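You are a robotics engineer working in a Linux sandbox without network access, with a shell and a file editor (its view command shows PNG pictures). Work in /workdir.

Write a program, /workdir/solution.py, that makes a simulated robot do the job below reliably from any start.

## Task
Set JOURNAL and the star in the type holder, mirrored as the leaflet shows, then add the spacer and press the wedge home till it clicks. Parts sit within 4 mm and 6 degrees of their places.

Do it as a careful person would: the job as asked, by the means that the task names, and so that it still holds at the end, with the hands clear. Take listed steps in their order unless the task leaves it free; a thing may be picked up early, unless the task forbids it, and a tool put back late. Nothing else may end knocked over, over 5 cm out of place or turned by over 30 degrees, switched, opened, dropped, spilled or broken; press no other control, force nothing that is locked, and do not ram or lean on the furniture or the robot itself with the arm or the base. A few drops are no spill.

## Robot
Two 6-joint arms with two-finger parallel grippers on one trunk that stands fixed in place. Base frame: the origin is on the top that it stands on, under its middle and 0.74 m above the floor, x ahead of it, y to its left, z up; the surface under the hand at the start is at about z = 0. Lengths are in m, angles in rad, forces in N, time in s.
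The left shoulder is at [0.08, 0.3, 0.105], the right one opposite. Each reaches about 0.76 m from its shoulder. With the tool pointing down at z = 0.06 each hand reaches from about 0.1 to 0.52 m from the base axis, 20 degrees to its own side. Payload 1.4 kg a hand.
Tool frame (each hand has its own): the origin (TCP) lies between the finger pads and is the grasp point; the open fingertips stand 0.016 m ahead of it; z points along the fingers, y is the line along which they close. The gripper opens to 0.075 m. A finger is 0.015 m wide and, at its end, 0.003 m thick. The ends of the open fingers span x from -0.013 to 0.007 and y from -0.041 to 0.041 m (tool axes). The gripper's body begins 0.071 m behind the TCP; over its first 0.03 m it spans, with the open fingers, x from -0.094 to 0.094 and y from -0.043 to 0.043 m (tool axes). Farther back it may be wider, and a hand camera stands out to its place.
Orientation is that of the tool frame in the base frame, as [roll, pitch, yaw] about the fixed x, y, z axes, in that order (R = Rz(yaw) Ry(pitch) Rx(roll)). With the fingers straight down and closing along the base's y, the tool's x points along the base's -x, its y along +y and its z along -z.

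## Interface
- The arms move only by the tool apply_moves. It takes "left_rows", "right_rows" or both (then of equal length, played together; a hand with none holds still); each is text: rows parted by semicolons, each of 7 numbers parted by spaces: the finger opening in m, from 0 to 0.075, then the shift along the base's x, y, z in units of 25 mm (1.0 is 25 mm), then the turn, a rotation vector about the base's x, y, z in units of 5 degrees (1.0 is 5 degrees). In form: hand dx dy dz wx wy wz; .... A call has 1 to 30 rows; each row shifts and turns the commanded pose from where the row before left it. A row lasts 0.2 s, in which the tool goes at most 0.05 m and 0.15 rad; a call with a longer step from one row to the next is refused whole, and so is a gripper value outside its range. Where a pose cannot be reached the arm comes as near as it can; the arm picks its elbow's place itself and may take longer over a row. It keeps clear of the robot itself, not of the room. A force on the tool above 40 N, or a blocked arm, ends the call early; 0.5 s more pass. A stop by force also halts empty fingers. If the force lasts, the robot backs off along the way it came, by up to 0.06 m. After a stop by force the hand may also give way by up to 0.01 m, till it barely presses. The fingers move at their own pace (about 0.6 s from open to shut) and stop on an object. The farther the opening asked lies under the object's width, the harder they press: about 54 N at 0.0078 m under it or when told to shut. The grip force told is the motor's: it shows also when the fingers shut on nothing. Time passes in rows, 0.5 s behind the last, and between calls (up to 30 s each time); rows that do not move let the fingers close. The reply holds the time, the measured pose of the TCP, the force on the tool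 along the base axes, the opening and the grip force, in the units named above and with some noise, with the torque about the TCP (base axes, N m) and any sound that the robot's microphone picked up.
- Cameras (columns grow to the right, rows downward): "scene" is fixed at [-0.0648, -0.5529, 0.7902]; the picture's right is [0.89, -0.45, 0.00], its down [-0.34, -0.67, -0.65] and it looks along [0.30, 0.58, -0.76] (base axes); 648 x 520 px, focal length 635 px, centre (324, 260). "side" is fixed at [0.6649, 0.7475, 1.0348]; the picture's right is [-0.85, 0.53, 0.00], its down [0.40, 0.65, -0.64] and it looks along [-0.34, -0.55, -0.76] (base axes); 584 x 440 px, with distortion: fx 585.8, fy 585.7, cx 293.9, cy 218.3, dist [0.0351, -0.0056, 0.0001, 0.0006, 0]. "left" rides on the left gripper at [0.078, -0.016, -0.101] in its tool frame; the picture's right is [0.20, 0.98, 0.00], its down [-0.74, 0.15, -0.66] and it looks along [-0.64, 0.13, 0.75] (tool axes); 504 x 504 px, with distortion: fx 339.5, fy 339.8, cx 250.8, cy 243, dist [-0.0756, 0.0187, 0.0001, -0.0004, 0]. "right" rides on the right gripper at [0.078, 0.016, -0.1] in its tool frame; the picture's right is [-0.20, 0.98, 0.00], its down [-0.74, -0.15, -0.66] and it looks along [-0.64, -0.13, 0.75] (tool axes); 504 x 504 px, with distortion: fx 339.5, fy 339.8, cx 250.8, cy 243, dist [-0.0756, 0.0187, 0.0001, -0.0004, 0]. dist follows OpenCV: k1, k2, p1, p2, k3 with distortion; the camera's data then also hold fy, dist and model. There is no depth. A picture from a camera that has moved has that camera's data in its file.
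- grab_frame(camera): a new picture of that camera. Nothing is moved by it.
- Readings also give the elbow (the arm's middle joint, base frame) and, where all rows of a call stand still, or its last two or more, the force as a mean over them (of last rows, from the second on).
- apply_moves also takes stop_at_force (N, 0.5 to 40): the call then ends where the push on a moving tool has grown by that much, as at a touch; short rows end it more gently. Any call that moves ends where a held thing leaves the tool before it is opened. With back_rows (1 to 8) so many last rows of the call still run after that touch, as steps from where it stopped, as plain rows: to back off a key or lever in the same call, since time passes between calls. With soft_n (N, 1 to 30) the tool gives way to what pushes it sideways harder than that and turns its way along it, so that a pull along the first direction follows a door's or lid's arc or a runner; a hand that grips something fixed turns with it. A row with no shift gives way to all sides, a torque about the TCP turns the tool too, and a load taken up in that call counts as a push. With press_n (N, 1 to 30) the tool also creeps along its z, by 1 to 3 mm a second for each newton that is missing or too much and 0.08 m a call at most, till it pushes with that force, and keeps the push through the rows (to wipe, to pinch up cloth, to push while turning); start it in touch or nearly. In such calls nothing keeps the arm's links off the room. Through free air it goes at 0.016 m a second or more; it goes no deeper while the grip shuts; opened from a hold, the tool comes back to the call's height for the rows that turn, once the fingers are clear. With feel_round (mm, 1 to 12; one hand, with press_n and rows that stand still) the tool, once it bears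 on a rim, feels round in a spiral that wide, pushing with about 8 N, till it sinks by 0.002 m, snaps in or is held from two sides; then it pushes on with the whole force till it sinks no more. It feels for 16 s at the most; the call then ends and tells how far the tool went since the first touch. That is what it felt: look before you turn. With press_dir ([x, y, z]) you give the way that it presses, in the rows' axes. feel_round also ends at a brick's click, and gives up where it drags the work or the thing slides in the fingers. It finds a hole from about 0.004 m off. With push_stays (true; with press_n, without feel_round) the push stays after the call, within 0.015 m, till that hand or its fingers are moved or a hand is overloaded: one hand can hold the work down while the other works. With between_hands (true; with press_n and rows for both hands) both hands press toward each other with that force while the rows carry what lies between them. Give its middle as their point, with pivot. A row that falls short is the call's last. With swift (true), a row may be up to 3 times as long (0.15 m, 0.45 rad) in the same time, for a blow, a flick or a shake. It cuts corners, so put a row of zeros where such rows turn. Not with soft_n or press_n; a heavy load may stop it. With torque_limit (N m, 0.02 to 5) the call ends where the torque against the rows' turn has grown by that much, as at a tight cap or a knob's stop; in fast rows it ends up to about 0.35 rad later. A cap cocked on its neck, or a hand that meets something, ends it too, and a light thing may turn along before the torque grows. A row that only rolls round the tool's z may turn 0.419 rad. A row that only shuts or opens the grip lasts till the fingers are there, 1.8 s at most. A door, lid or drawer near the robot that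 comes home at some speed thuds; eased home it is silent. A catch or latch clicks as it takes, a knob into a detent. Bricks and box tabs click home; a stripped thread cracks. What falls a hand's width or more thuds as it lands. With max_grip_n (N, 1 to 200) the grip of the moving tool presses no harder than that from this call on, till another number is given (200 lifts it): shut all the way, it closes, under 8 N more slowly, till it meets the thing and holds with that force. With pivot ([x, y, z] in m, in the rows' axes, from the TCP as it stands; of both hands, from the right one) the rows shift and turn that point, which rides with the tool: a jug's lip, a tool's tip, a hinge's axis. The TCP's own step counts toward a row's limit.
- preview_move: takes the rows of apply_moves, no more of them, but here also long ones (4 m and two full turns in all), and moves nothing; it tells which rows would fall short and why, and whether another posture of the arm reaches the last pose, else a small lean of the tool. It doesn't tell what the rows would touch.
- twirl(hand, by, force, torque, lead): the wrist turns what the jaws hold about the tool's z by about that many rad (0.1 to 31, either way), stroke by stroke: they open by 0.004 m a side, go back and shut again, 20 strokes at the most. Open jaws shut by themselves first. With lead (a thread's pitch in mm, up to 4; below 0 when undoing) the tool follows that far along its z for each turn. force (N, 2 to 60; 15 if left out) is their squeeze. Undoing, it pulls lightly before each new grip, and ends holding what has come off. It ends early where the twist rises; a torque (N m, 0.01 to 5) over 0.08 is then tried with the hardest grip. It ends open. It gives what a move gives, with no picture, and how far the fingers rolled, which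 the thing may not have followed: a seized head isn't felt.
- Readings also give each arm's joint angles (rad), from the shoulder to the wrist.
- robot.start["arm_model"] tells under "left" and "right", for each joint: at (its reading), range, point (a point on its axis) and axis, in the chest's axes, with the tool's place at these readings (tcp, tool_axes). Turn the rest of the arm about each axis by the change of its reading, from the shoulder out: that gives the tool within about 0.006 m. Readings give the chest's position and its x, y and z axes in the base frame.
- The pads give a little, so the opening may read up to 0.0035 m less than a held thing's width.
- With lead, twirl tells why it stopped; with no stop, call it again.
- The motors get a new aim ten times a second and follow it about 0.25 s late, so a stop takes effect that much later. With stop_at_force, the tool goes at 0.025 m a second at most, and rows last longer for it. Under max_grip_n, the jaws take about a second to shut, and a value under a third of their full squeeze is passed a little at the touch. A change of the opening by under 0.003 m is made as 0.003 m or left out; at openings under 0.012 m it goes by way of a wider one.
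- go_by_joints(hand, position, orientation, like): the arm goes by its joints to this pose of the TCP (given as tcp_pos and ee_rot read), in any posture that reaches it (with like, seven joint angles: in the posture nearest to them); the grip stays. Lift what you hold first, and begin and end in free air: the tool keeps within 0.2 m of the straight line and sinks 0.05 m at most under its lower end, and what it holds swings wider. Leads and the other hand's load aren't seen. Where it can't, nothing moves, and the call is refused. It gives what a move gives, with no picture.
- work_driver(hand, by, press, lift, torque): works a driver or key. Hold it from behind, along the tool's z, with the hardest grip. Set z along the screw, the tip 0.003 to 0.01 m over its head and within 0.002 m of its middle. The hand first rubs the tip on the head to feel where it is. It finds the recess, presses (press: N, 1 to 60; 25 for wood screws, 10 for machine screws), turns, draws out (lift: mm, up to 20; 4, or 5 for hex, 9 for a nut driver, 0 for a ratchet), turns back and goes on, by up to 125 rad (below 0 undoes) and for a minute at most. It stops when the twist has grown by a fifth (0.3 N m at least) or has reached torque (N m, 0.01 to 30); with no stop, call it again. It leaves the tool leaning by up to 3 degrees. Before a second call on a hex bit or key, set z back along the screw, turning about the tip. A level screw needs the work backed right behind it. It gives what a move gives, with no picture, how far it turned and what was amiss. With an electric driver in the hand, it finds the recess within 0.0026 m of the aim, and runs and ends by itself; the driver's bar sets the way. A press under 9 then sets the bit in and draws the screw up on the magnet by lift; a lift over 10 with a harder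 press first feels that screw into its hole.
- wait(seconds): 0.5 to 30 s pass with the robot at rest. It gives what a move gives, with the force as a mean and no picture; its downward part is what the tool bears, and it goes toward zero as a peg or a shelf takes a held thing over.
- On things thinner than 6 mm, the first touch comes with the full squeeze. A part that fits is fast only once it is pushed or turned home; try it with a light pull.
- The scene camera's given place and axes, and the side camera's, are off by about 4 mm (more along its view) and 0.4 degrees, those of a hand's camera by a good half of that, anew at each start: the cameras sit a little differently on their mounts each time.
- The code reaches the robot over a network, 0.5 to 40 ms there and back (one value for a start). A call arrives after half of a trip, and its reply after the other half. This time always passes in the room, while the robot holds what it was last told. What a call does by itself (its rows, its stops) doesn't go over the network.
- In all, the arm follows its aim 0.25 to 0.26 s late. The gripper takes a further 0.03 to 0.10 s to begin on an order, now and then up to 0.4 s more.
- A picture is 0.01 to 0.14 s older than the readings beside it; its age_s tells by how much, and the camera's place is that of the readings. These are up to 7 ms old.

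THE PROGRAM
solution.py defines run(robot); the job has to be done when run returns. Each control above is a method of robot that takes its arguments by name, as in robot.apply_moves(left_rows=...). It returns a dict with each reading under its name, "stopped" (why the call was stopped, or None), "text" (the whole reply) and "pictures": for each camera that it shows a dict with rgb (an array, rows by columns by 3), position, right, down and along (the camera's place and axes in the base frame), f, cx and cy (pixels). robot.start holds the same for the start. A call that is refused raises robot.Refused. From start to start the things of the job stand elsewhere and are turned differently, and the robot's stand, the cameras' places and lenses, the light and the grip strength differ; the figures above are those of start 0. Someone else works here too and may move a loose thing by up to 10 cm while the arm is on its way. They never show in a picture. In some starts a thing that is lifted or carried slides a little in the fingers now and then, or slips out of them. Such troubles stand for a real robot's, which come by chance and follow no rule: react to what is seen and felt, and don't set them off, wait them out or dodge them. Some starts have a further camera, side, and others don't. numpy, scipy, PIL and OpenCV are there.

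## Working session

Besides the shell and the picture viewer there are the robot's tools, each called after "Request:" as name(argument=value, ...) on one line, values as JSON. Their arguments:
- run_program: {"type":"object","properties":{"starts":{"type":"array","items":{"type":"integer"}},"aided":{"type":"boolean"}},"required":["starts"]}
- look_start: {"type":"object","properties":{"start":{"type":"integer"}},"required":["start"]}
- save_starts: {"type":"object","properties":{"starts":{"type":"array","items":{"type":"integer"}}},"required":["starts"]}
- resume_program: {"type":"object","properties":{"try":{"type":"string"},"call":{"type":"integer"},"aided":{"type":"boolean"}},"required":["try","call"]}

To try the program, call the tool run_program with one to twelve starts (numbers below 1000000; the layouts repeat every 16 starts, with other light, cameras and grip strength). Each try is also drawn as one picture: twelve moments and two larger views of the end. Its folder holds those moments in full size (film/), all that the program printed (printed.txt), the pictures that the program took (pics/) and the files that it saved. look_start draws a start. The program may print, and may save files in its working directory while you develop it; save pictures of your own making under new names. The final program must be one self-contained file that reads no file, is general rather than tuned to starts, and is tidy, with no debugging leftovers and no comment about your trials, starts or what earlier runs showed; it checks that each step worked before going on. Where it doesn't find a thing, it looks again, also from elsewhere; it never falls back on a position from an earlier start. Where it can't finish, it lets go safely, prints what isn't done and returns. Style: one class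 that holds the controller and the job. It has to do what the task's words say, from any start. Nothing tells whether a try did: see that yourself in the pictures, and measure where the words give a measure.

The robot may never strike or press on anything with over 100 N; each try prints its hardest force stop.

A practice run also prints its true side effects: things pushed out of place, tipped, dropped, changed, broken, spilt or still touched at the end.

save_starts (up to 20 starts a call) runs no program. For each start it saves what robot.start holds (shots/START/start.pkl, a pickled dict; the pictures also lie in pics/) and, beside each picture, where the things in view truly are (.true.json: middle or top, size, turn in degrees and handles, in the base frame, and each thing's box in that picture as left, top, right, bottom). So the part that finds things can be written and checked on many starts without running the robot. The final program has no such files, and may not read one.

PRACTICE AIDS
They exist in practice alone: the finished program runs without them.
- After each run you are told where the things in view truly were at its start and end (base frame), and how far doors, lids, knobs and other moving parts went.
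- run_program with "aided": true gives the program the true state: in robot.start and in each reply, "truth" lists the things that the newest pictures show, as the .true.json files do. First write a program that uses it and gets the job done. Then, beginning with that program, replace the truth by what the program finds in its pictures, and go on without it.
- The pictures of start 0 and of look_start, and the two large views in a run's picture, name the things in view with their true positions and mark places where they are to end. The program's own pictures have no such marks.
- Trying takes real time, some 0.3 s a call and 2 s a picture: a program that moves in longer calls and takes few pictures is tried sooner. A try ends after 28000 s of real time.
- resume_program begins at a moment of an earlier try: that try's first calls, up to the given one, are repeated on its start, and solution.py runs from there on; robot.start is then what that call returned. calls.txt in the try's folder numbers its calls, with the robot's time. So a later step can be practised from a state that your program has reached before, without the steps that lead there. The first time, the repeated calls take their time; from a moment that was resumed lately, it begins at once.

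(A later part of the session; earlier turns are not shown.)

```bash
cd /workdir && sed -n 760,1044p src/d_class.py; cat src/z_debug.py
```

```text
        via, checked, there = costs_at(stages, False), set(), there.min(0) + weakness
        while True:
            to_go = (via + there).min((1, 2))
            onward = (via + to_go[:, None, None]).min(0) + weakness + 3
            cost, stage, *grip = best(via + np.minimum(to_go, (via + onward).min((1, 2)))[:, None, None] + 1, stages)
            if cost >= direct_cost:
                return direct
            if stage in checked:
                return *grip, "table", stages[stage]
            checked.add(stage)
            via[stage] = costs_at([stages[stage]])[0]

    # ---- handling

    def width(self, name, tool):
        """The part's width between fingers whose tool has this pose in the part's frame."""
        return 2 * self.models[name].half @ np.abs(tool[:3, 1])

    def check_room(self, name, hand, tool, opening):
        joints = self.reach(hand, tool, 0.0)
        if np.isnan(joints).any() or self.clearance(hand, joints[None], opening, name).min() < -0.5 * MM:
            raise RuntimeError(f"the {hand} hand has no room")

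    def pick(self, name, hand, grasp):
        width = self.width(name, grasp)

        def tool(height):
            return shift(z=height) @ self.locate(name) @ grasp

        self.hover(hand, tool(0), width + 18 * MM)
        for height, tolerance in ((HOVER, np.inf), (20 * MM, 2 * MM), (0, MM)):
            for _ in range(3):
                if height < HOVER:
                    self.settle(hand, tool(height), tolerance)
                view = self.snap(hand)
                if self.track(view, name) is False and not self.track(view, name, spread(6, 6, 1, 1, 1, 6)):
                    known = self.things[name]
                    self.take_in(view)
                    if self.things[name] is known:
                        self.lose(name)
                    raise RuntimeError("it isn't where it was")
                if height == HOVER:
                    self.take_in(view)
                    self.check_room(name, hand, tool(0), width + 14 * MM)
                if self.miss(hand, tool(height)) < 1.5 * tolerance:
                    break
        held, on_faces = self.relative(name, hand), np.abs(grasp[:3, 1]).max() > 0.99
        held = squared(held, 1) if on_faces else held
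        held[1, 3] = 0
        self.set_fingers(hand, max(0, width - (9 if on_faces else 10) * MM))
        if not -6 * MM < self.reply[f"{hand}_grip_width"] - width < 2 * MM:
            self.set_fingers(hand, width + 18 * MM)
            self.lose(name)
            raise RuntimeError("the fingers didn't close on it")
        self.put(name, hand, held, spread(0.8, 0.3, 0.8, 0.7, 2, 0.7 if on_faces else 4))
        self.rise(hand)
        self.look_in_hand(name, hand)

    def look_in_hand(self, name, hand):
        """Takes a picture and refines the held part, which may have slid."""
        view = self.snap(hand)
        self.loosen(name, spread(0.3, 0.05, 0.3, 0.1, 0.7, 0.1))
        if not (self.track(view, name) or self.track(view, name, spread(4, 0.3, 4, 0.5, 12, 0.5))):
            raise RuntimeError("it isn't seen in the hand")
        return view

    def look_at_line(self, view):
        """Refines the holder, which may have moved, and the last part in it."""
        self.loosen("holder", spread(0.2, 0.2, 0, 0, 0, 0.1))
        if self.track(view, "holder") is False and not self.track(view, "holder", spread(6, 6, 0, 0, 0, 3)):
            self.holder_lost = True
            raise RuntimeError("the holder isn't where it was")
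        for name in self.on("holder")[-1:]:
            self.track(view, name, spread(0.5, 0, 0, 0, 0, 0))

    def let_go(self, name, hand):
        """Opens the fingers; the caller tells the filter where the part now rests."""
        opening = self.width(name, self.relative(hand, name)) + 10 * MM
        self.put(name, "table", self.locate(name), spread(2, 2, 2, 3, 3, 3))
        self.set_fingers(hand, opening)

    def put_down(self, name, hand, place):
        """Puts the part on the table; unless it is then seen to lie as meant, it has to be looked for anew."""
        def tool(height):
            return shift(z=height) @ place @ self.relative(hand, name)

        self.hover(hand, tool(0))
        view = self.snap(hand)
        self.track(view, name, spread(1, 0.1, 1, 0.2, 3, 0.2))
        self.take_in(view)
        if min(box_distance(place[:3, 3], *box) for box in self.low_boxes()) < 25 * MM:
            raise RuntimeError("the spot isn't free")
        self.settle(hand, tool(10 * MM), 1.5 * MM)
        self.lower(hand, tool(-MM))
        left = self.locate(name)
        self.let_go(name, hand)
        self.put_on_table(name, left, 3)
        self.rise(hand)
        view = self.snap(hand)
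        if not (self.track(view, name) and (name not in GLYPHS or face_vote(view, name, self.locate(name)) > 0.1)):
            self.lose(name)

    def steer(self, name, hand, goal, tolerance):
        """Brings the held part to this pose in the holder by sight, and tells how far off it still is."""
        for _ in range(4):
            self.settle(hand, self.locate("holder") @ goal @ self.relative(hand, name), tolerance[:2].min(), 2)
            self.look_at_line(self.look_in_hand(name, hand))
            error = difference(self.relative(name, "holder"), goal)
            if np.all(np.abs(error) < tolerance):
                break
        return error

    def gap_middle(self, name):
        """The middle of the free stretch of the channel around the part's place."""
        along, ends = place_of(name)[0, 3], [-CHANNEL[0], CHANNEL[0]]
        for other in self.on("holder"):
            ends += list(carry(self.relative(other, "holder"), self.models[other].hull)[:, 0])
        return (max(end for end in ends if end < along) + min(end for end in ends if end >= along)) / 2

    def insert(self, name, hand, place):
        """Lowers the part into the channel, if there is room a little short of its place, and slides it there."""
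        short = np.clip(place[0, 3] - self.gap_middle(name), -MM, 4 * MM)
        entry = shift(-short) @ place

        def tool(goal, height):
            return self.locate("holder") @ shift(z=height) @ goal @ self.relative(hand, name)

        self.hover(hand, tool(entry, 0))
        self.look_at_line(self.look_in_hand(name, hand))
        self.check_room(name, hand, tool(place, MM), 30 * MM)
        self.steer(name, hand, shift(z=28 * MM) @ entry, spread(2, 2, 3, 3, 3, 3))
        if name == "wedge":
            entry = shift(max(-short, 0.3 * MM)) @ place
        self.steer(name, hand, shift(z=12 * MM) @ entry, spread(1 if short < 2 * MM else 1.5, 0.8, 2, 2, 2, 1.5))
        self.lower(hand, tool(entry, 2 * MM))
        self.look_at_line(self.look_in_hand(name, hand))
        if self.relative(name, "holder")[2, 3] - place[2, 3] > (8.5 if name == "wedge" else 6) * MM:
            raise RuntimeError("it doesn't go into the channel")
        if short > 2 * MM and name != "wedge":
            goal = shift(list(SIZES).index(name) * 0.12 * MM + 0.3 * MM) @ place
            self.steer(name, hand, shift(z=2.5 * MM) @ goal, spread(0.8, 1.5, 2.5, 3, 3, 3))
        self.lower(hand, shift(z=place[2, 3] - self.relative(name, "holder")[2, 3]) @ self.locate(hand))
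        if name == "wedge":
            self.press(hand)
        left = shift(self.relative(name, "holder")[0, 3] - place[0, 3]) @ place
        self.let_go(name, hand)
        self.put(name, "holder", left, spread(1.5, 0.5, 1.5, 2, 2, 2))
        self.unchecked = self.on("holder") if name == "spacer" else self.unchecked + [name]
        self.rise(hand, 45 * MM)
        self.check_line(self.snap(hand))

    def press(self, hand):
        """Pushes the held wedge straight down, harder and harder till it clicks."""
        arm, start = self.arms[hand], self.arms[hand].aim
        foot = self.relative("wedge", hand) @ shift(z=-self.models["wedge"].half[2])
        heights = (forward(arm, start + 1e-6 * np.eye(7, 6, -1)) @ foot)[:, 2, 3]
        per_newton = (heights[0] - heights[1:]) / 1e-6 / STIFFNESS
        for force in range(6, 35, 4):
            self.send(hand, [start + force * per_newton] * 3)
            if self.clicked:
                break
        self.send(hand, timed(arm, np.array([arm.aim, start]), 0.012))
        if not self.clicked:
            raise RuntimeError("it didn't click")

    def check_line(self, view=None):
        """Makes sure of the unchecked parts in the holder, if need be from elsewhere."""
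        misses = collections.Counter()
        for _ in range(4):
            if self.unchecked and view is None:
                view = self.look_at(self.locate(self.unchecked[0])[:3, 3], 0.2)
            if view is not None:
                self.look_at_line(view)
                for name in list(self.unchecked):
                    seen = self.seen_in_line(view, name)
                    misses[name] += seen is False
                    if seen:
                        self.unchecked.remove(name)
            view = None
        unseen, self.unchecked = self.unchecked, []
        for name in unseen:
            if misses[name] > 1 or name not in self.seated:
                self.lose(name)

    def seen_in_line(self, view, name):
        """Whether the part is seen in the holder, or None if it is out of sight; notes if it sits in its place."""
        if name == "wedge" and self.clicked:
            return True
        seen = self.track(view, name, spread(1, 0.2, 0.2, 0.5, 0.5, 1))
        if seen is False:
            seen = self.track(view, name, spread(4, 2, 3, 6, 6, 6))
        if not seen:
            return seen
        errors = difference(self.relative(name, "holder"), place_of(name) @ twins_of(name))
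        if not np.all(np.abs(errors) < spread(3.6, 2, 3.5, 5, 5, 5), 1).any() or name == "wedge":
            self.seated.discard(name)
            return True
        if name in GLYPHS and face_vote(view, name, self.locate(name)) < 0.05:
            return False
        self.seated.add(name)
        self.put(name, "holder", shift(errors[0, 0]) @ place_of(name), spread(0.6, 0.3, 0.1, 0.3, 0.3, 0.7))
        return True

    def move(self, name):
        """Takes the part to its place or to a stage on the way there; if it can't, moves a neighbour aside."""
        wanted, plan = name, self.plan(name)
        ways = {other: length(self.relative(other, name)[:3, 3]) for other in self.on("table") if other != name}
        for other in sorted(ways, key=ways.get):
            if plan is None and ways[other] < 0.1 and not self.on(*HANDS):
                name, plan = other, self.plan(other, aside=True)
        if plan is None:
            if wanted not in self.on(*HANDS):
                self.lose(wanted)
            raise RuntimeError("no grasp brings it to the holder")
        hand, grasp, parent, place = plan
        try:
            if name not in self.on(hand):
                self.pick(name, hand, grasp)
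            (self.insert if parent == "holder" else self.put_down)(name, hand, place)
        except RuntimeError:
            self.arms[hand].failed.append(self.arms[hand].joints)
            raise

    # ---- the job

    def recover(self):
        """Lifts a hand that is still down among the things, without the wedge if that has clicked."""
        for hand in HANDS:
            if self.clicked and self.on(hand):
                self.let_go("wedge", hand)
            height = carry(self.locate(hand), FINGERTIP)[2]
            if height < HOVER:
                self.rise(hand, HOVER + 25 * MM - height)

    def steps_left(self):
        """What is still to do, in order: each step in words, as a method and with its arguments."""
        steps = [("survey the table", self.survey)] * (self.leaflet is None)
        steps += [("find the holder", self.find_holder)] * self.holder_lost
        steps += [(f"set {name}", self.move, name) for name in self.on(*HANDS)]
        steps += [(f"find {self.missing(colour)[0]}", self.search, colour) for colour in LARGEST_BLOB if self.missing(colour)]
        steps += [(f"check {name}", self.check_line) for name in self.unchecked]
        done = self.seated | ({"wedge"} if self.clicked else set())
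        return steps + [(f"set {name}", self.move, name) for name in SIZES if name not in done]

    def attempt(self, task, step, *arguments):
        try:
            self.recover()
            step(*arguments)
        except (RuntimeError, self.robot.Refused) as trouble:
            print(f"Trouble ({task}): {trouble}")
            return False
        return True

    def set_aside(self):
        for name in self.on(*HANDS):
            hand, stages = self.things[name].parent, self.stages(name, [squared(self.locate(name), 2)[:3, :3]])
            costs = self.holding_costs(name, hand, stages @ self.relative(hand, name), 0.04)
            self.put_down(name, hand, stages[costs.argmin()])

    def free_hands(self):
        for _ in range(4):
            if self.on(*HANDS):
                self.attempt("put the part down", self.set_aside)

    def work(self):
        tries, troubles = collections.Counter(), collections.Counter()
        while not self.clicked:
            task, *step = self.steps_left()[0]
            tries[task] += 1
            if tries[task] > 25 or troubles[task] >= (2 if task.startswith("find") else 10):
                break
            if not self.attempt(task, *step):
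                troubles[task] += 1
                if troubles[task] % 2 == 0 or self.holder_lost:
                    self.free_hands()
        self.free_hands()
        for hand, arm in self.arms.items():
            if arm.parked is not None:
                self.attempt(f"draw the {hand} hand back", self.follow, hand, arm.parked, WIDE_OPEN)
        left = dict.fromkeys(task for task, *_ in self.steps_left())
        print("Not done: " + "; ".join(left) if left else "The line is set and the wedge has clicked home.")


def run(robot):
    Typesetter(robot).work()
import pickle, time, traceback, os
np.set_printoptions(suppress=True, precision=2, linewidth=200, legacy='1.25')
_W={15:'J',22:'O',20:'U',19:'R',21:'N',24:'A',16:'L',25:'star'}
def truth_name(t):
    n=t['name']
    return 'holder' if 'holder' in n else 'leaflet' if 'leaflet' in n else 'spacer' if 'spacer' in n else 'wedge' if 'wedge' in n else _W.get(round(t['size'][0]*1e3),n)
import builtins
_OUT=[]
def print(*a,loud=False,**k):
    t=' '.join(str(x) for x in a)
    if _OUT: _OUT[0].write(t+'\n'); _OUT[0].flush()
    if loud or not _OUT or t.startswith(('Trouble','Not done','The line','TRUTH','calls','Traceback')): builtins.print(t if not _OUT else t[:400] if not t.startswith('Traceback') else t[-700:],**k)
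def mmdeg(v): return np.round(np.asarray(v)/spread(1,1,1,1,1,1),1)
class Rec:
    def __init__(s,robot): s.r=robot; s.start=robot.start; s.Refused=robot.Refused; s.log=[]; s.truth={}; s.n=0; s.note(s.start)
    def note(s,r):
        for t in r.get('truth') or []: s.truth[truth_name(t)]=t
    def __getattr__(s,k):
        def f(**a):
            r=getattr(s.r,k)(**a); s.n+=1; s.note(r)
            s.log.append((k,a,dict(r,pictures={c:dict(p,rgb=cv2.imencode('.png',p['rgb'])[1]) for c,p in r['pictures'].items()}) if r.get('pictures') and type(s.r).__name__ not in('Fake','Replay') else r))
            if k=='preview_move':
                if 'short' in r['text']: print('   #%d'%s.n,r['text'][:400].replace('\n',' ')) if Dbg.V>1 or ';' in str(a) else 0
            elif k!='grab_frame':
                ex=[l for l in r['text'].split('\n') if not l.startswith(('left_','right_','chest','time')) and 'allow a turn' not in l]
                if ex or r.get('stopped'): print('   #%d'%s.n,k,r.get('stopped'),ex)
            return r
        return f
class Dbg(Typesetter):
    V=1; DRAW=False; RESUME=None; AFTER=None
    def upgrade(s):
        if not hasattr(s,'ghosts'): s.ghosts=collections.defaultdict(list)
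        for h,a in s.arms.items():
            if not hasattr(a,'failed'): a.failed=[]; a.barred=[]
            if a.parked is None and s.leaflet is not None: a.parked=s.folded(h,s.outward(h))
    def keep(s):
        if type(s.robot.r).__name__=='Replay': return
        os.makedirs('ck',exist_ok=True); d={k:v for k,v in vars(s).items() if k not in('robot','models','last')}; d['hints']=[SimpleNamespace(colour=h.colour,spot=h.spot) for h in s.hints]; d['reply']={k:v for k,v in s.reply.items() if k!='pictures'}
        pickle.dump(d,open('ck/%d.pkl'%s.robot.n,'wb'))
    def attempt(s,task,*a):
        s.keep(); t=s.robot.n; s.say('-- begin',task) if s.V>1 else 0; ok=super().attempt(task,*a)
        if s.V>0: s.say('-- end',task,'from',t)
        return ok
    def press(s,hand):
        s.pressing=True
        try: super().press(hand)
        finally: s.pressing=False; s.say('PRESSED',s.clicked)
    pressing=False
    def send(s,hand,*a,**k):
        super().send(hand,*a,**k)
        if s.pressing: s.say('   push',(s.locate('holder')[:3,:3].T@s.reply[hand+'_force']).round(1),s.off('wedge'),(s.robot.truth.get('wedge') or {}).get('tilt'),(s.robot.truth.get('wedge') or {}).get('centre'))
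    def say(s,*a): print('#%d t%.0f'%(s.robot.n,s.reply.get('time',0)),*a)
    def fit(s,view,name,guess,cov):
        f=super().fit(view,name,guess,cov); s.last=f
        if f is not None and s.DRAW: s.draw(view,name,f)
        return f
    def draw(s,view,name,f):
        if not hasattr(view,'canvas'): view.canvas=cv2.resize(np.uint8(255*(view.image/view.image.max())**.7),None,fx=2,fy=2,interpolation=cv2.INTER_CUBIC); view.n=s.robot.n
        for q in f.pixels: cv2.circle(view.canvas,np.int32(((q+.5)*2-.5)*8),7,(0,0,255) if name!='holder' else (255,0,0),-1,cv2.LINE_AA,3)
        os.makedirs('ov',exist_ok=True); cv2.imwrite('ov/%03d.jpg'%view.n,view.canvas[:800,:,::-1])
    def track(s,view,name,*a):
        r=super().track(view,name,*a)
        if r is False or (r is None and s.V>0): s.say('  track',name,r,s.last and (round(s.last.score,2),round(s.last.share,2),s.last.count))
        return r
    def fuse(s,view,name,fit,*a):
        e=s.expect(view.hand,name)[0]; d=difference(fit.pose,e); rng=length(fit.measured[:3,3])/length(e[:3,3])-1
        o=super().fuse(view,name,fit,*a)
        s.stats.append((s.robot.n,name,s.things[name].parent if name in s.things else '',fit.score,o,rng,length(e[:3,3])))
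        if s.V>1 or o>30 or a: s.say('  fuse',view.hand[0],name,'sc %.2f n%d odd %.0f'%(fit.score,fit.count,o),mmdeg(d),'range %.1f%%'%(rng*100))
        return o
    def identify(s,view,spot):
        n=super().identify(view,spot)
        if s.V>0: s.say(' identify',spot[:2].round(3).tolist(),n,s.vs(n) if n else '')
        return n
    def examine(s,colour,spot):
        s.say(' examine',colour,spot[:2].round(3).tolist()); super().examine(colour,spot)
    def decide(s,ex,view,lead):
        r=super().decide(ex,view,lead); ex=sorted(ex,key=lambda e:-e[0]); n=ex[0][1]
        s.say('  decide',r,[(e[1],round(e[0],2),round(e[3],2)) for e in ex[:4]],(s.vs(n),s.things[n].parent) if r else '')
        return r
    def seen_in_line(s,view,name):
        r=super().seen_in_line(view,name)
        if not r or s.V>1: s.say('  seen',name,r,'vote %.2f'%face_vote(view,name,s.locate(name)))
        return r
    def vs(s,n):
        t=s.robot.truth.get(n)
        if not t: return ''
        M=s.locate(n) if n!='leaflet' else s.leaflet; M=M@shift(y={'holder':.059,'leaflet':.0965}.get(n,0))
        return 'vs truth %s %.0f tilt %.0f/%.0f'%(((M[:3,3]-t['centre'])*1e3).round(),(np.arctan2(M[1,0],M[0,0])/DEG-t['yaw']+180)%360-180,np.arccos(M[2,2].clip(-1,1))/DEG,t.get('tilt',0))
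    def survey(s):
        super().survey(); s.say('survey done; outward',[round(s.outward(h)/DEG) for h in HANDS],s.vs('holder'),'|',s.vs('leaflet'))
    def plan(s,name,aside=False):
        t0=time.time(); n0=s.robot.n; r=super().plan(name,aside)
        if r is None: s.say('plan',name,'NONE'); return
        h,g,par,pl=r; T=s.locate(name)@g; U=s.locate(par)@pl@g
        ln=lambda T:np.arcsin(-T[2,0])/DEG
        if s.V>0 or par=='table': s.say('plan',name,h,par,'lean %.0f -> %.0f'%(ln(T),ln(U)),'DIAG'*int(np.abs(g[:3,1]).max()<.99),'tip',(carry(g,FINGERTIP)*1e3).round(1),'camside %.1f'%(inverse(s.locate('holder'))@U)[0,0],(pl[:2,3].round(2) if par=='table' else ''),'%.1fs'%(time.time()-t0),s.robot.n-n0)
        return h,g,par,pl
    def look_in_hand(s,name,hand):
        v=super().look_in_hand(name,hand); st=mmdeg(s.state[s.slots[name]])
        if s.V>1 or np.abs(st).max()>2: s.say('  in hand',name,st,'w',s.reply[hand+'_grip_width'],s.reply[hand+'_finger_force'])
        return v
    def off(s,name):
        R=s.relative(name,'holder'); return mmdeg(min((difference(R,place_of(name)@t) for t in twins_of(name)),key=lambda d:length(d[3:])))
    def look_at_line(s,view,*a):
        super().look_at_line(view,*a)
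        for name in s.on(view.hand):
            if s.V>0: s.say('  held',name,s.off(name),'F',s.reply[view.hand+'_force'])
    def settle(s,hand,tool,tol,tries=3):
        n=s.robot.n; super().settle(hand,tool,tol,tries)
        if s.V>1: s.say('  settle',s.robot.n-n,'miss %.2f'%(s.miss(hand,tool)*1e3))
    def insert(s,name,hand,place):
        super().insert(name,hand,place)
        if name not in s.things: return
        if s.V>0 or np.abs(s.off(name)).max()>2.5: s.say('SET',name,s.off(name))
def report(tr):
    if 'holder' not in tr: return
    t=tr['holder']; H=pose(turn(2,t['yaw']*DEG),np.array(t['centre'])*[1,1,0])@shift(y=-.059)
    print('TRUTH',' | '.join('%s %s y%.0f t%d'%(n,((carry(inverse(H),tr[n]['centre'])-place_of(n)[:3,3])*1e3).round().astype(int).tolist(),(tr[n]['yaw']-t['yaw']+180)%360-180,tr[n]['tilt']) for n in SIZES if n in tr))
def run(robot):
    if type(robot).__name__!='Replay': _OUT[:]=[open('v.txt','w')]
    rec=Rec(robot); t0=time.time(); Dbg.stats=[]
    if Dbg.RESUME:
        ru,rec.n=Dbg.RESUME; rec.start=pickle.load(open('/workdir/runs/%s/start.pkl'%ru,'rb')); d=Dbg(rec); vars(d).update(pickle.load(open('/workdir/runs/%s/ck/%d.pkl'%(ru,rec.n),'rb'))); d.upgrade()
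    else: d=Dbg(rec)
    if type(robot).__name__!='Replay': pickle.dump(dict(rec.start),open('start.pkl','wb'))
    try:
        d.work(); d.keep()
        if Dbg.AFTER: Dbg.AFTER(d)
    except Exception: print(traceback.format_exc())
    if type(robot).__name__=='Replay': return d
    rec.grab_frame(camera='scene'); report(rec.truth); print('calls',rec.n,'real %.0f'%(time.time()-t0),'sim %.0f'%d.reply['time'],'MB %d'%(__import__('resource').getrusage(0).ru_maxrss/1e3))
    pickle.dump((dict(rec.start),[(k,a,dict(r)) for k,a,r in rec.log],Dbg.stats),open('log.pkl','wb'))
```

```bash
cd /workdir && cat src/a_head.py
```

```text
"""Sets JOURNAL, the star, the spacer and the wedge in the type holder.

The hand cameras fit edge models of the holder and the parts. One Kalman filter takes these fits
and learns both where the things are and how far each arm truly lies from its readings.
"""
import collections
import contextlib
import functools
import itertools
import re
from types import SimpleNamespace

import cv2
import numpy as np
from scipy.spatial import ConvexHull
from scipy.spatial.distance import cdist
from scipy.spatial.transform import Rotation

MM = 1e-3
DEG = np.pi / 180
UP = np.array([0.0, 0.0, 1.0])
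HANDS = ("left", "right")

# The line in the leaflet's order, with each part's size (mm) along the channel, across it and up.
# A part's frame lies in its middle and, once the part is set, parallel to the holder's frame.
SIZES = {
    "J": (14.9, 25, 23), "O": (22.3, 25, 23), "U": (19.9, 25, 23), "R": (18.6, 25, 23),
    "N": (21, 25, 23), "A": (23.5, 25, 23), "L": (16.4, 25, 23), "star": (24.7, 25, 23),
    "spacer": (13, 25, 19), "wedge": (16, 25, 30),
}
COLOURS = {name: {"spacer": "grey", "wedge": "red"}.get(name, "brass") for name in SIZES}
LARGEST_BLOB = {"brass": 3500, "red": 1600, "grey": 1000}  # square mm
LEAST_MATCH = collections.defaultdict(lambda: 0.55, spacer=0.45, wedge=0.45)  # share of edges that a fit has to find
REVERSIBLE = ("O", "N", "spacer", "wedge")  # the same after half a turn
GLYPH_PIXEL = 0.7 * MM
# Outlines (x y x y ... in mm) of the mirrored faces; a second outline is a hole.
GLYPHS = {
@GLYPHS@
}

# Holder frame: on the table under the channel's middle, x to the first letter, y to the handle.
FLOOR, RAIL_TOP = 14 * MM, 23 * MM
CHANNEL = (97.5 * MM, 13 * MM)  # half length and half width
# The holder's plate, rails, stops and handle, each as its middle and half its size in mm.
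HOLDER_BLOCKS = [
    ((0, 0, 7), (117, 37, 7)), ((0, 19, 11.5), (109.3, 6, 11.5)), ((0, -19, 11.5), (109.3, 6, 11.5)),
    ((103.4, 0, 11.5), (5.9, 13, 11.5)), ((-103.4, 0, 11.5), (5.9, 13, 11.5)), ((0, 96, 11), (11, 60, 11)),
]

# Marks for the coarse search: height, colour class, weight and a rectangle x0 x1 y0 y1, all in m.
HOLDER_MARKS = [
    (0.017, "grey", 1.0, -0.11, 0.11, -0.03, 0.03), (0.017, "mat", -2.0, -0.115, 0.115, -0.035, 0.035),
    (0.017, "brown", 1.5, -0.009, 0.009, 0.07, 0.152), (0.017, "mat", -0.5, -0.009, 0.009, 0.04, 0.152),
    (0.017, "mat", 0.4, -0.12, 0.12, -0.06, -0.042), (0.017, "mat", 0.2, -0.12, -0.02, 0.042, 0.06),
    (0.017, "mat", 0.2, 0.02, 0.12, 0.042, 0.06), (0.017, "mat", 0.25, 0.122, 0.14, -0.035, 0.035),
    (0.017, "mat", 0.25, -0.14, -0.122, -0.035, 0.035),
]
# Leaflet frame: under the middle of its lower edge, y to where its board leans.
LEAFLET_SIZE, LEAFLET_LEAN = (0.42, 0.297), 26 * DEG
LEAFLET_MARKS = [(0.0, "mat", 1.0, -0.21, 0.21, -0.025, -0.005)] + [
    (z, colour, weight, x0, x1, z * np.tan(LEAFLET_LEAN) - 0.005, z * np.tan(LEAFLET_LEAN) + 0.005)
    for z in (0.015, 0.06, 0.12, 0.18, 0.25)
    for colour, weight, x0, x1 in (
        ("paper", 0.3, -0.205, 0.205), ("mat", -1.0, -0.205, 0.205), ("print", 0.3, -0.18, 0.18),
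        ("mat", 0.15, -0.24, -0.215), ("mat", 0.15, 0.215, 0.24))
]

# A finger in the tool's frame (mm, y counted from its pad): the edges of its outline in the hand's
# camera, and its cross-sections as z, the x of its back and its thickness.
FINGER_EDGES = [((-9.5, -0.35, 11), (-48.8, 2.2, -32)), ((6, 3.3, 13), (6, 7.4, -10)), ((6.2, 8.6, -14), (6.2, 22, -46))]
FINGER_SECTIONS = [(16.2, -4, 3), (-12, -31, 8), (-62, -76, 28)]
FINGER_FRONT = 7
FINGERTIP = np.array([1.5, 0, 16.2]) * MM

# Points at the height of the table's top, on which its outline is mapped.
GROUND = np.dstack(np.mgrid[-0.6:1.4:0.01, -1.3:1.3:0.01, 0:1][..., 0])

WIDE_OPEN = 0.075
HOVER = 50 * MM  # how high the hand stays above the pose at which it takes or leaves a part
# Balls (x, y, z, radius) for the robot's pole and its foot.
POLE = np.array([(0, 0, z, 0.025) for z in np.arange(0.06, 0.9, 0.025)])
FOOT = [(0, 0, 0.02, 0.056), (0, 0, 0.06, 0.04)]

# Each arm's errors in the filter, as mean and standard deviation: joint offsets, sag per N m of weight,
# backlash, joint errors that change with the posture, the pose of its base and the pose of its camera.
ARM_ERRORS = np.concatenate([
    np.array([[0, 0, 0, 0, 0, 0], [2, 2, 2, 2, 2, 2]]) * DEG,
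    np.array([[0, 0.1, 0.1, 0.8, 0.8, 0], [0, 0.1, 0.15, 0.4, 0.4, 0.5]]) * DEG,
    np.array([[-0.12, 0, 0, 0, 0, 0], [0.06, 0.02, 0.02, 0.04, 0.08, 0.15]]) * DEG,
    np.array([[0, 0, 0, 0, 0, 0], [0.1, 0.08, 0.12, 0.25, 0.25, 0.3]]) * DEG,
    np.array([[0, 0, 0, 0, 0, 0], [1.5 * MM, 1.5 * MM, 1.5 * MM, 0.3 * DEG, 0.3 * DEG, 0]]),
    np.array([[0, 0, 0, 0, 0, 0], [1.5 * MM, 1.5 * MM, 3 * MM, 0.25 * DEG, 0.25 * DEG, 0.25 * DEG]]),
], 1)
OFFSET, SAG, BACKLASH, DRIFT, BASE, MOUNT = (slice(first, first + 6) for first in range(0, 36, 6))
FRICTION = np.array([0.13, 0.24, 0.27, 0.18, 0.21, 0.25]) * 0.8 * DEG  # how far a joint trails its command
STIFFNESS = np.array([80, 80, 80, 10, 10, 10])  # N m for each rad that a joint is off its command


# ---------------------------------------------------------------------------------------- geometry

def turn(axis, angle):
    """Rotation matrices about the x (0), y (1) or z (2) axis; the angle may be an array."""
    angle = np.asarray(angle, float)
    i, j = (axis + 1) % 3, (axis + 2) % 3
    matrix = np.zeros(angle.shape + (3, 3))
    matrix[..., axis, axis] = 1
    matrix[..., i, i] = matrix[..., j, j] = np.cos(angle)
    matrix[..., j, i] = np.sin(angle)
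    matrix[..., i, j] = -np.sin(angle)
    return matrix


def pose(rotation=np.eye(3), position=(0, 0, 0)):
    rotation, position = np.asarray(rotation, float), np.asarray(position, float)
    matrix = np.zeros(np.broadcast_shapes(rotation.shape[:-2], position.shape[:-1]) + (4, 4))
    matrix[..., :3, :3], matrix[..., :3, 3], matrix[..., 3, 3] = rotation, position, 1
    return matrix


def shift(x=0.0, y=0.0, z=0.0):
    return pose(position=(x, y, z))


def inverse(matrix):
    back = matrix[..., :3, :3].swapaxes(-1, -2)
    return pose(back, -(back @ matrix[..., :3, 3:])[..., 0])


def carry(matrix, points):
    """Points moved by a pose, or by each of several poses."""
    origin = matrix[:3, 3] if matrix.ndim == 2 else matrix[..., None, :3, 3]
    return np.asarray(points) @ matrix[..., :3, :3].swapaxes(-1, -2) + origin


def twist(vector):
    """The pose of a shift and a rotation vector."""
    rotation = Rotation.from_rotvec(np.array(vector[..., 3:]).reshape(-1, 3)).as_matrix()
    return pose(rotation.reshape(vector.shape[:-1] + (3, 3)), vector[..., :3])


def untwist(matrix):
    rotation = Rotation.from_matrix(matrix[..., :3, :3].reshape(-1, 3, 3)).as_rotvec()
    return np.concatenate([matrix[..., :3, 3], rotation.reshape(matrix.shape[:-2] + (3,))], -1)


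def nudged(matrix, vector):
    """A pose shifted, and turned about its own origin, along the axes of its parent frame."""
    return pose(twist(vector)[..., :3, :3] @ matrix[..., :3, :3], matrix[..., :3, 3] + vector[..., :3])


def difference(goal, start):
    """The vector by which start has to be nudged to become goal."""
    rotation = goal[..., :3, :3] @ start[..., :3, :3].swapaxes(-1, -2)
    return untwist(pose(rotation, goal[..., :3, 3] - start[..., :3, 3]))


def length(vectors):
    return np.linalg.norm(vectors, axis=-1)


def spread(x, y, z, about_x, about_y, about_z):
    """Standard deviations of a pose, from mm and degrees."""
    return np.array([x * MM, y * MM, z * MM, about_x * DEG, about_y * DEG, about_z * DEG])


def pointing(heading, lean=0.0):
    """The tool turned down with its camera looking along heading, the fingers leaning that way."""
    return turn(2, heading) @ turn(1, np.pi - np.asarray(lean))


def squared(matrix, axis):
    """The pose turned by the least that lays one of its own axes along this axis of its parent frame."""
    own = np.abs(matrix[axis, :3]).argmax()
    correction = Rotation.align_vectors(np.eye(3)[axis] * np.sign(matrix[axis, own]), matrix[:3, own])[0]
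    return pose(correction.as_matrix() @ matrix[:3, :3], matrix[:3, 3])


def corners(half, middle=(0, 0, 0)):
    return np.array(list(itertools.product((-1, 1), repeat=3))) * half + middle


def box_distance(points, frame, half):
    outside = np.abs(carry(inverse(frame), points)) - half
    return length(np.maximum(outside, 0)) + np.minimum(outside.max(-1), 0)


def faces_of(points):
    return np.unique(ConvexHull(points).equations.round(7), axis=0)


def hidden(points, eye, faces):
    """Whether a convex solid lies between the points and the eye."""
    height = points @ faces[:, :3].T + faces[:, 3] + 0.2 * MM
    rate = (eye - points) @ faces[:, :3].T
    crossing = -height / np.where(np.abs(rate) < 1e-12, 1e-12, rate)
    return np.where(rate < 0, crossing, 0).max(1).clip(0) < np.where(rate >= 0, crossing, 1).min(1)


# ------------------------------------------------------------------------------------------ models

def edge_model(segments, spacing):
    """Points along segments (start, end, whether its left side is the bright one)."""
    points, directions, bright = [], [], []
    for start, end, flag in segments:
        step = np.subtract(end, start)
        count = max(1, int(length(step) / spacing))
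        for share in (np.arange(count) + 0.5) / count:
            points.append(start + share * step)
            directions.append(step / length(step))
            bright.append(flag)
    return SimpleNamespace(points=np.array(points), directions=np.array(directions), bright=np.array(bright, bool))


def glyph_outlines(name):
    return [np.array(text.split(), float).reshape(-1, 2) * MM for text in GLYPHS.get(name, ())]


def part_model(name):
    x, y, z = np.array(SIZES[name]) / 2
    levels, marks = [(x, y, -z), (x, y, z)], []
    if name == "wedge":
        levels = [(5.7, 10.65, -z), (x + 0.15, y + 0.15, 3.2 - z), (x + 0.15, y + 0.15, z)]
        marks = [((-4 * side, rib + 0.7 * side, z), (4 * side, rib + 0.7 * side, z))
                 for rib in np.arange(-2, 3) * 3.95 for side in (1, -1)]
    if name in GLYPHS:
        levels = [(x, y, 1.2 - z), (x + 0.35, y + 0.35, z - 1.5), (x - 0.4, y - 0.4, z - 0.7)]
    rings = np.array(levels)[:, None] * [(1, 1, 1), (-1, 1, 1), (-1, -1, 1), (1, -1, 1)]
    plain = [(ring[i - 1], ring[i]) for ring in (rings[:1] if name in GLYPHS else rings) for i in range(4)]
    plain += [pair for low, high in zip(rings, rings[1:]) for pair in zip(low, high) if length(pair[1] - pair[0]) > 2]
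    if name in GLYPHS:
        loops = [rings[1], rings[2, ::-1]] + [np.c_[line / MM, np.full(len(line), z + 0.4)] for line in glyph_outlines(name)]
        marks = [(loop[i - 1], loop[i]) for loop in loops for i in range(len(loop))]
    model = edge_model([(np.array(a) * MM, np.array(b) * MM, bright)
                        for bright, lines in enumerate((plain, marks)) for a, b in lines], 1.5 * MM)
    model.half, model.hull = np.array([x, y, z]) * MM, rings.reshape(-1, 3) * MM
    model.solids = [faces_of(model.hull)]
    return model


def place_of(name):
    """The part's pose in the holder: the leaflet spreads the line evenly over the channel."""
    widths = np.array([size[0] for size in SIZES.values()]) * MM
    gap, index = (2 * CHANNEL[0] - widths.sum()) / (len(widths) + 1), list(SIZES).index(name)
    along = CHANNEL[0] - widths[:index].sum() - widths[index] / 2 - (index + 1) * gap
    return shift(along, 0, FLOOR + SIZES[name][2] * MM / 2)


def twins_of(name):
    """The turns that leave the part looking the same."""
    turns = [np.eye(3), turn(2, np.pi), turn(0, np.pi), turn(1, np.pi)]
    return pose(turns[:4 if name == "spacer" else 2 if name in REVERSIBLE else 1])


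def grasps_of(model):
    """Poses of the tool in the part's frame, on two faces or on two opposite edges, and a cost for a thin hold."""
    tips = np.array(list(itertools.product((-7, -4, 0, 4, 8), [0], (-5, -3.5, -2.5, -1, 1)))) * MM
    leans = np.r_[-55, -51, np.arange(-45, 46, 7.5)] * DEG
    holds = (pose(turn(1, leans))[:, None] @ pose(position=tips - FINGERTIP)).reshape(-1, 4, 4)
    pads = carry(holds, np.array([(x, 0, z) for z in np.arange(15, -8, -2) for x in np.arange(6, z - 20, -2)]) * MM)
    tools, costs = [], []
    for resting in restings():
        x, y, z = model.half @ np.abs(resting)
        for skew, breadth, penalty in ((0, x, 0), (np.arctan2(x, y), 3 * MM, 3)):
            touching = np.all(np.abs(pads) < np.array([breadth, y, z]) - 0.5 * MM, -1)
            count = touching.sum(1)
            lever = length(np.einsum("gp,gpi->gi", touching, pads)) / count.clip(1)
            firm = count >= (11 if skew else 8)
            tools += list(pose(resting @ turn(2, skew)) @ holds[firm])
            costs += list(penalty + 30 / count[firm] + (lever[firm] / (10 * MM)) ** 2)
    return np.array(tools), np.array(costs)


def holder_model():
    (reach, width), floor, top = np.array(CHANNEL) / MM, FLOOR / MM, RAIL_TOP / MM
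    lines = []
    for side in (1, -1):
        for x, y, z in ((116.6, 36.8, floor - 0.5), (109.3, 25.1, top), (109.3, 25.1, floor), (reach, width, floor)):
            lines += [((-x, side * y, z), (x, side * y, z)), ((side * x, -y, z), (side * x, y, z))]
        lines += [((-109, side * (width + 1), top), (109, side * (width + 1), top)),
                  ((-reach, side * width, top - 1), (reach, side * width, top - 1)),
                  ((side * reach, -width, top), (side * reach, width, top)),
                  ((95.5, -31 + side * 4.3, floor), (81, -31, floor))]
    lines += [((x, -26.7, floor), (x, -35.3, floor)) for x in (32.4, 74.6, 95.5)]
    model = edge_model([(np.array(a) * MM, np.array(b) * MM, False) for a, b in lines], 3 * MM)
    blocks = [((116.6, 36.8, floor / 2 - 0.3), (0, 0, floor / 2)), ((9.5, 43, 9.5), (0, 112, 11))]
    model.solids = [faces_of(corners(half, middle) * MM) for half, middle in blocks]
    for side in (1, -1):
        profile = ((width, 0), (width, top - 1), (width + 1, top), (25.1, top), (25.1, 0))
        model.solids.append(faces_of(np.array([(x, side * y, z) for x in (-109.3, 109.3) for y, z in profile]) * MM))
        stop = corners(((109.3 - reach) / 2, width, top / 2), (side * (109.3 + reach) / 2, 0, top / 2))
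        model.solids.append(faces_of(stop * MM))
    return model


def with_handle(model, eye):
    """The holder's edge model with the outline of its round handle as seen from the eye."""
    axis = np.array([0, 0, 11 * MM])
    toward = (eye - axis) * [1, 0, 1]
    distance = np.linalg.norm(toward)
    toward /= distance
    segments = []
    for side, (radius, near, far) in itertools.product((1, -1), ((11, 72, 152), (4.7, 42, 62))):
        sine = radius * MM / distance
        rim = axis + radius * MM * (toward * sine + side * np.sqrt(1 - sine ** 2) * toward[::-1] * [1, 0, -1])
        segments.append((rim + [0, near * MM, 0], rim + [0, far * MM, 0], False))
    handle = edge_model(segments, 3 * MM)
    return SimpleNamespace(**{key: np.concatenate([getattr(model, key), value]) for key, value in vars(handle).items()})


def on_finger(points, side, opening):
    return (np.array(points) * MM + [0, opening / 2, 0]) * [1, side, 1]


def finger_model(opening):
    return edge_model([(*on_finger(edge, side, opening), False) for edge in FINGER_EDGES for side in (1, -1)], 1.5 * MM)


def hand_hulls(opening):
    """The corners of convex solids that hold the fingers and the gripper's body."""
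    rings = [[(x, y, z) for x in (back - 0.5, FINGER_FRONT + 0.5) for y in (0, thickness + 0.5)]
             for z, back, thickness in FINGER_SECTIONS]
    fingers = [on_finger(low + high, side, opening) for low, high in zip(rings, rings[1:]) for side in (1, -1)]
    return fingers + [corners((51, 70, 23), (-43, 0, -78)) * MM]


def hand_balls(opening, camera_side):
    """Balls that stand for the hand: x, y, z in the tool's frame, radius, and the berth that the robot gives them."""
    levels = np.array(FINGER_SECTIONS)[::-1].T
    finger = []
    for z in (16.2, 11, 4, -5, -16, -30, -46):
        back, thickness = np.interp(z, levels[0], levels[1]), np.interp(z, levels[0], levels[2])
        finger += [(x, y, z) for x in (FINGER_FRONT, back) for y in (0, thickness if x > 0 else 3)]
        finger += [((back + FINGER_FRONT) / 2, thickness, z)]
    balls = [(*point, 0, 15) for side in (1, -1) for point in on_finger(finger, side, opening) / MM]
    balls += [(x, y, -76, 16, 28) for x in (-79, -44, -8) for y in (-30, 0, 30)]
    balls += [(-94, y, -62, 0, 28) for y in (-30, 0, 30)]
    balls += [(x, camera_side * 16 + y, z, 0, 3) for x, z in ((86, -93), (100, -109.5)) for y in (-18, 18)]
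    balls += [(84, camera_side * 16, -110, 15, 3), (50, 0, -112, 16, 3), (15, 0, -108, 16, 3), (-44, 0, -120, 34, 3)]
    return np.array(balls) * MM


@functools.cache
def glyph_picture(name):
    """The face of a letter as a small picture, with y growing along the rows."""
    size = (np.array(SIZES[name][:2]) - 1.6) * MM // GLYPH_PIXEL
    picture = np.zeros((int(size[1]) * 8, int(size[0]) * 8), np.uint8)
    cv2.fillPoly(picture, [np.int32(8 * line / GLYPH_PIXEL + 4 * size) for line in glyph_outlines(name)], 255)
    return cv2.GaussianBlur(cv2.resize(picture, np.int32(size), interpolation=cv2.INTER_AREA).astype("f4"), (0, 0), 0.6)


def restings():
    """The 24 ways in which a block's axes can lie along the axes of another frame."""
    return Rotation.create_group("O").as_matrix().round()


# ---------------------------------------------------------------------------------------- pictures

def project(picture, points):
    """Pixels of points given in the camera's frame."""
    depth = np.maximum(points[..., 2], 1e-3)
    x, y = points[..., 0] / depth, points[..., 1] / depth
    k1, k2, p1, p2, k3 = picture.get("dist", np.zeros(5))
    square = np.minimum(x * x + y * y, 2.0)
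    scale = 1 + square * (k1 + square * (k2 + square * k3))
    u = x * scale + 2 * p1 * x * y + p2 * (square + 2 * x * x)
    v = y * scale + p1 * (square + 2 * y * y) + 2 * p2 * x * y
    return np.stack([picture["cx"] + picture["f"] * u, picture["cy"] + picture.get("fy", picture["f"]) * v], -1)


def ray(picture, pixels):
    """The unit rays through pixels in the camera's frame."""
    lens = np.array([[picture["f"], 0, picture["cx"]], [0, picture.get("fy", picture["f"]), picture["cy"]], [0, 0, 1]])
    flat = cv2.undistortPoints(pixels.reshape(-1, 1, 2).copy(), lens, np.array(picture.get("dist", np.zeros(5)), float))
    directions = np.insert(flat.reshape(pixels.shape), 2, 1, axis=-1)
    return directions / length(directions)[..., None]


def camera_of(picture):
    left, _, right = np.linalg.svd(np.array([picture[axis] for axis in ("right", "down", "along")]).T)
    return pose(left @ right, picture["position"])


def sample(image, pixels):
    """The image at these pixels, and zero beyond its border."""
    grid = np.float32(pixels.clip(-1e4, 1e4))
    if grid.ndim == 2:
        return cv2.remap(image, grid[None], None, cv2.INTER_LINEAR)[0]
    return cv2.remap(image, grid, None, cv2.INTER_LINEAR)


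def colour_classes(rgb, usable):
    """Masks of the colours that matter, told by how they differ from the green of the table."""
    smooth = cv2.GaussianBlur(np.float32(rgb), (0, 0), 1.0)
    logs = np.log(smooth + 3)
    red, blue, light = logs[..., 0] - logs[..., 1], logs[..., 2] - logs[..., 1], logs[..., 1]
    green = usable & (red < -0.15) & (blue < -0.03) & (blue > -0.5)
    table_seen = green.sum() > 500
    red, blue, light = (layer - np.median(layer[green if table_seen else usable]) for layer in (red, blue, light))
    neutral = (red > 0.2) & (red < 0.8) & (blue > -0.1)
    rough = cv2.blur(np.abs(light - cv2.GaussianBlur(light, (0, 0), 3)), (15, 15))
    classes = {
        "mat": (np.abs(red) < 0.2) & (np.abs(blue) < 0.25) & table_seen,
        "grey": neutral & (blue > 0.05),
        "paper": neutral & (light > 0.15),
        "print": neutral & (light > -0.2) & (rough > 0.035),
        "brown": (red > 0.45) & (blue < 0.1) & (blue > -0.6) & (light < 0),
        "brass": (blue < -0.22) & (red > 0.1) & (red - blue > 0.55) & (red < 1.2),
        "red": (red > 0.9) & (blue > -0.15),
    }
    return {name: np.float32(mask & usable) for name, mask in classes.items()}


def edge_steps(image, pixels, normals, bright, reach, keep):
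    """Offsets and strengths of the clearest colour steps along the normals through the pixels."""
    across = np.arange(-reach - 2.5, reach + 2.51, 0.5)
    tangents = normals[:, ::-1] * [1, -1]
    lines = pixels[:, None] + normals[:, None] * across[:, None]
    profile = np.mean([sample(image, lines + tangents[:, None] * along) for along in (-1.5, 0, 1.5)], 0)
    slope = (2 * (profile[:, 3:-1] - profile[:, 1:-3]) + profile[:, 4:] - profile[:, :-4]) / 4
    size = np.where(bright[:, None], slope.mean(-1).clip(0), np.sqrt((slope ** 2).mean(-1)))
    before, at, after = size[:, :-2], size[:, 1:-1], size[:, 2:]
    level = profile[:, 3:-3].mean(-1) + 0.2 * image[::8, ::8].mean()
    peaks = np.where((at > before) & (at >= after), at / level, 0)
    offsets = across[3:-3] + 0.25 * (before - after) / np.minimum(before - 2 * at + after, -1e-6)
    best = np.argsort(-peaks, 1)[:, :keep]
    strength = np.take_along_axis(peaks, best, 1) ** 2
    return np.take_along_axis(offsets, best, 1), strength / (strength + 0.05 ** 2)


def align(jacobian, offsets, strengths, guess, prior, prior_mean, widths):
    """The pose step that lays model points on colour steps, with softly chosen, narrowing matches."""
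    for width in widths:
        weights = strengths * np.exp(-0.5 * ((offsets - (jacobian @ guess)[:, None]) / width) ** 2)
        total = weights.sum(1)
        aims = (weights * offsets).sum(1) / np.maximum(total, 1e-12)
        trust = 0.3 * total / (total + 0.15) / width ** 2
        information, pull = jacobian.T @ (jacobian * trust[:, None]), jacobian.T @ (trust * aims)
        guess = np.linalg.solve(information + prior, pull + prior @ prior_mean)
    match = (strengths * np.exp(-0.5 * (offsets - (jacobian @ guess)[:, None]) ** 2)).max(1)
    return SimpleNamespace(step=guess, information=information, pull=pull, match=match, score=match.mean())


def fit_edges(view, model, guess, covariance, solids=(), tries=6):
    """Fits an edge model near a guess of its pose in the camera's frame.

    Solids that may hide it come as pairs of a pose in the camera's frame and their faces.
    The result holds the pose, how well it matches, and what the picture alone says with its covariance.
    """
    random = np.random.default_rng(0)
    prior, place, result = np.linalg.inv(covariance), guess, None
    for stage in range(3):
        points = carry(place, model.points)
        pixels = project(view.picture, points)
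        along = project(view.picture, carry(place, model.points + model.directions * MM)) - pixels
        inside = (points[:, 2] > 0.03) & (np.hypot(points[:, 0], points[:, 1]) < 1.3 * points[:, 2])
        shown = np.ones(len(points), bool)
        for frame, faces in solids:
            frame = inverse(place if frame is None else frame)
            shown &= ~hidden(carry(frame, points), frame[:3, 3], faces)
        seen = shown & inside & (sample(view.depth, pixels) > points[:, 2])
        if seen.sum() < 20:
            return None
        pixels, own = pixels[seen], model.points[seen]
        normals = along[seen, ::-1] * [1, -1] / np.linalg.norm(along[seen], axis=1, keepdims=True).clip(1e-9)
        moved = project(view.picture, carry(place @ twist(np.eye(6) * 1e-5), own))
        jacobian = ((moved - pixels) * normals).sum(-1).T / 1e-5
        doubt = np.sqrt(np.mean(np.sum(jacobian @ covariance * jacobian, 1)))
        reach = (int(np.clip(2.5 * doubt + 3, 5, 36)), 6 if doubt > 4 else 4, 3)[stage]
        offsets, strengths = edge_steps(view.image, pixels, normals, model.bright[seen], reach, 4 + reach // 7)
        widths = np.geomspace(max(reach / 4.5, 1), 0.8 if stage == 2 else 1.1, 5 + reach // 6)
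        starts = [np.zeros(6)]
        if reach > 4:
            scatter = np.linalg.cholesky(np.linalg.inv(prior + jacobian.T @ jacobian / len(own) * (5 / reach) ** 2))
            starts += [scatter @ random.normal(size=6) for _ in range(tries if stage == 0 else tries // 4)]
        home = -untwist(inverse(guess) @ place)
        result = max((align(jacobian, offsets, strengths, start, prior, home, widths) for start in starts),
                     key=lambda fit: fit.score - 0.001 * (fit.step - home) @ prior @ (fit.step - home))
        anchor, place = place, place @ twist(result.step)
    loose = np.diag(spread(30, 30, 30, 20, 20, 20) ** -2.0)
    result.covariance = np.linalg.inv(result.information + loose)
    result.measured = anchor @ twist(result.covariance @ (result.pull + loose @ result.step))
    result.pose, result.count, result.share = place, len(own), seen.sum() / shown.sum()
    result.outline = np.average(result.match, weights=np.where(model.bright[seen], 0.05, 1))
    result.pixels = project(view.picture, carry(place, own))
    return result


def coarse_search(views, marks, allowed, pixel=0.005):
    """The level pose at an allowed point of the table at which the marks agree best with the views' colours."""
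    xs, ys = np.arange(-0.35, 1.05, pixel), np.arange(-1.0, 1.0, pixel)
    maps = {}
    for height in {mark[0] for mark in marks}:
        grid = np.stack([*np.meshgrid(xs, ys), np.full((len(ys), len(xs)), height)], -1)
        pixels = [project(view.picture, carry(inverse(view.camera), grid)) for view in views]
        cover = sum(sample(view.free, at) for view, at in zip(views, pixels)).clip(1)
        for colour in {mark[1] for mark in marks if mark[0] == height}:
            maps[height, colour] = sum(sample(view.colours[colour], at) for view, at in zip(views, pixels)) / cover
    radius = int(np.abs([mark[3:] for mark in marks]).max() * 1.3 / pixel)
    offsets = np.stack(np.meshgrid(*[np.arange(-radius, radius + 1) * pixel] * 2), -1)
    within = allowed(np.dstack(np.meshgrid(xs, ys))) & (np.hypot(*np.meshgrid(xs, ys)) < 0.9)

    def best_at(heading):
        x, y = np.moveaxis(offsets @ turn(2, heading)[:2, :2], -1, 0)
        kernels = {key: np.zeros(x.shape, "f4") for key in maps}
        for height, colour, weight, x0, x1, y0, y1 in marks:
            area = (x >= x0) & (x <= x1) & (y >= y0) & (y <= y1)
            kernels[height, colour] += area * np.float32(weight / area.sum())
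        score = within * sum(cv2.filter2D(maps[key], -1, kernels[key], borderType=cv2.BORDER_CONSTANT) for key in maps)
        row, column = np.unravel_index(score.argmax(), score.shape)
        return score.max(), heading, xs[column], ys[row]

    rough = max(best_at(heading) for heading in np.arange(0, 360, 10) * DEG)
    _, heading, x, y = max(best_at(rough[1] + offset) for offset in np.arange(-6, 7, 2) * DEG)
    return pose(turn(2, heading), (x, y, 0))
```

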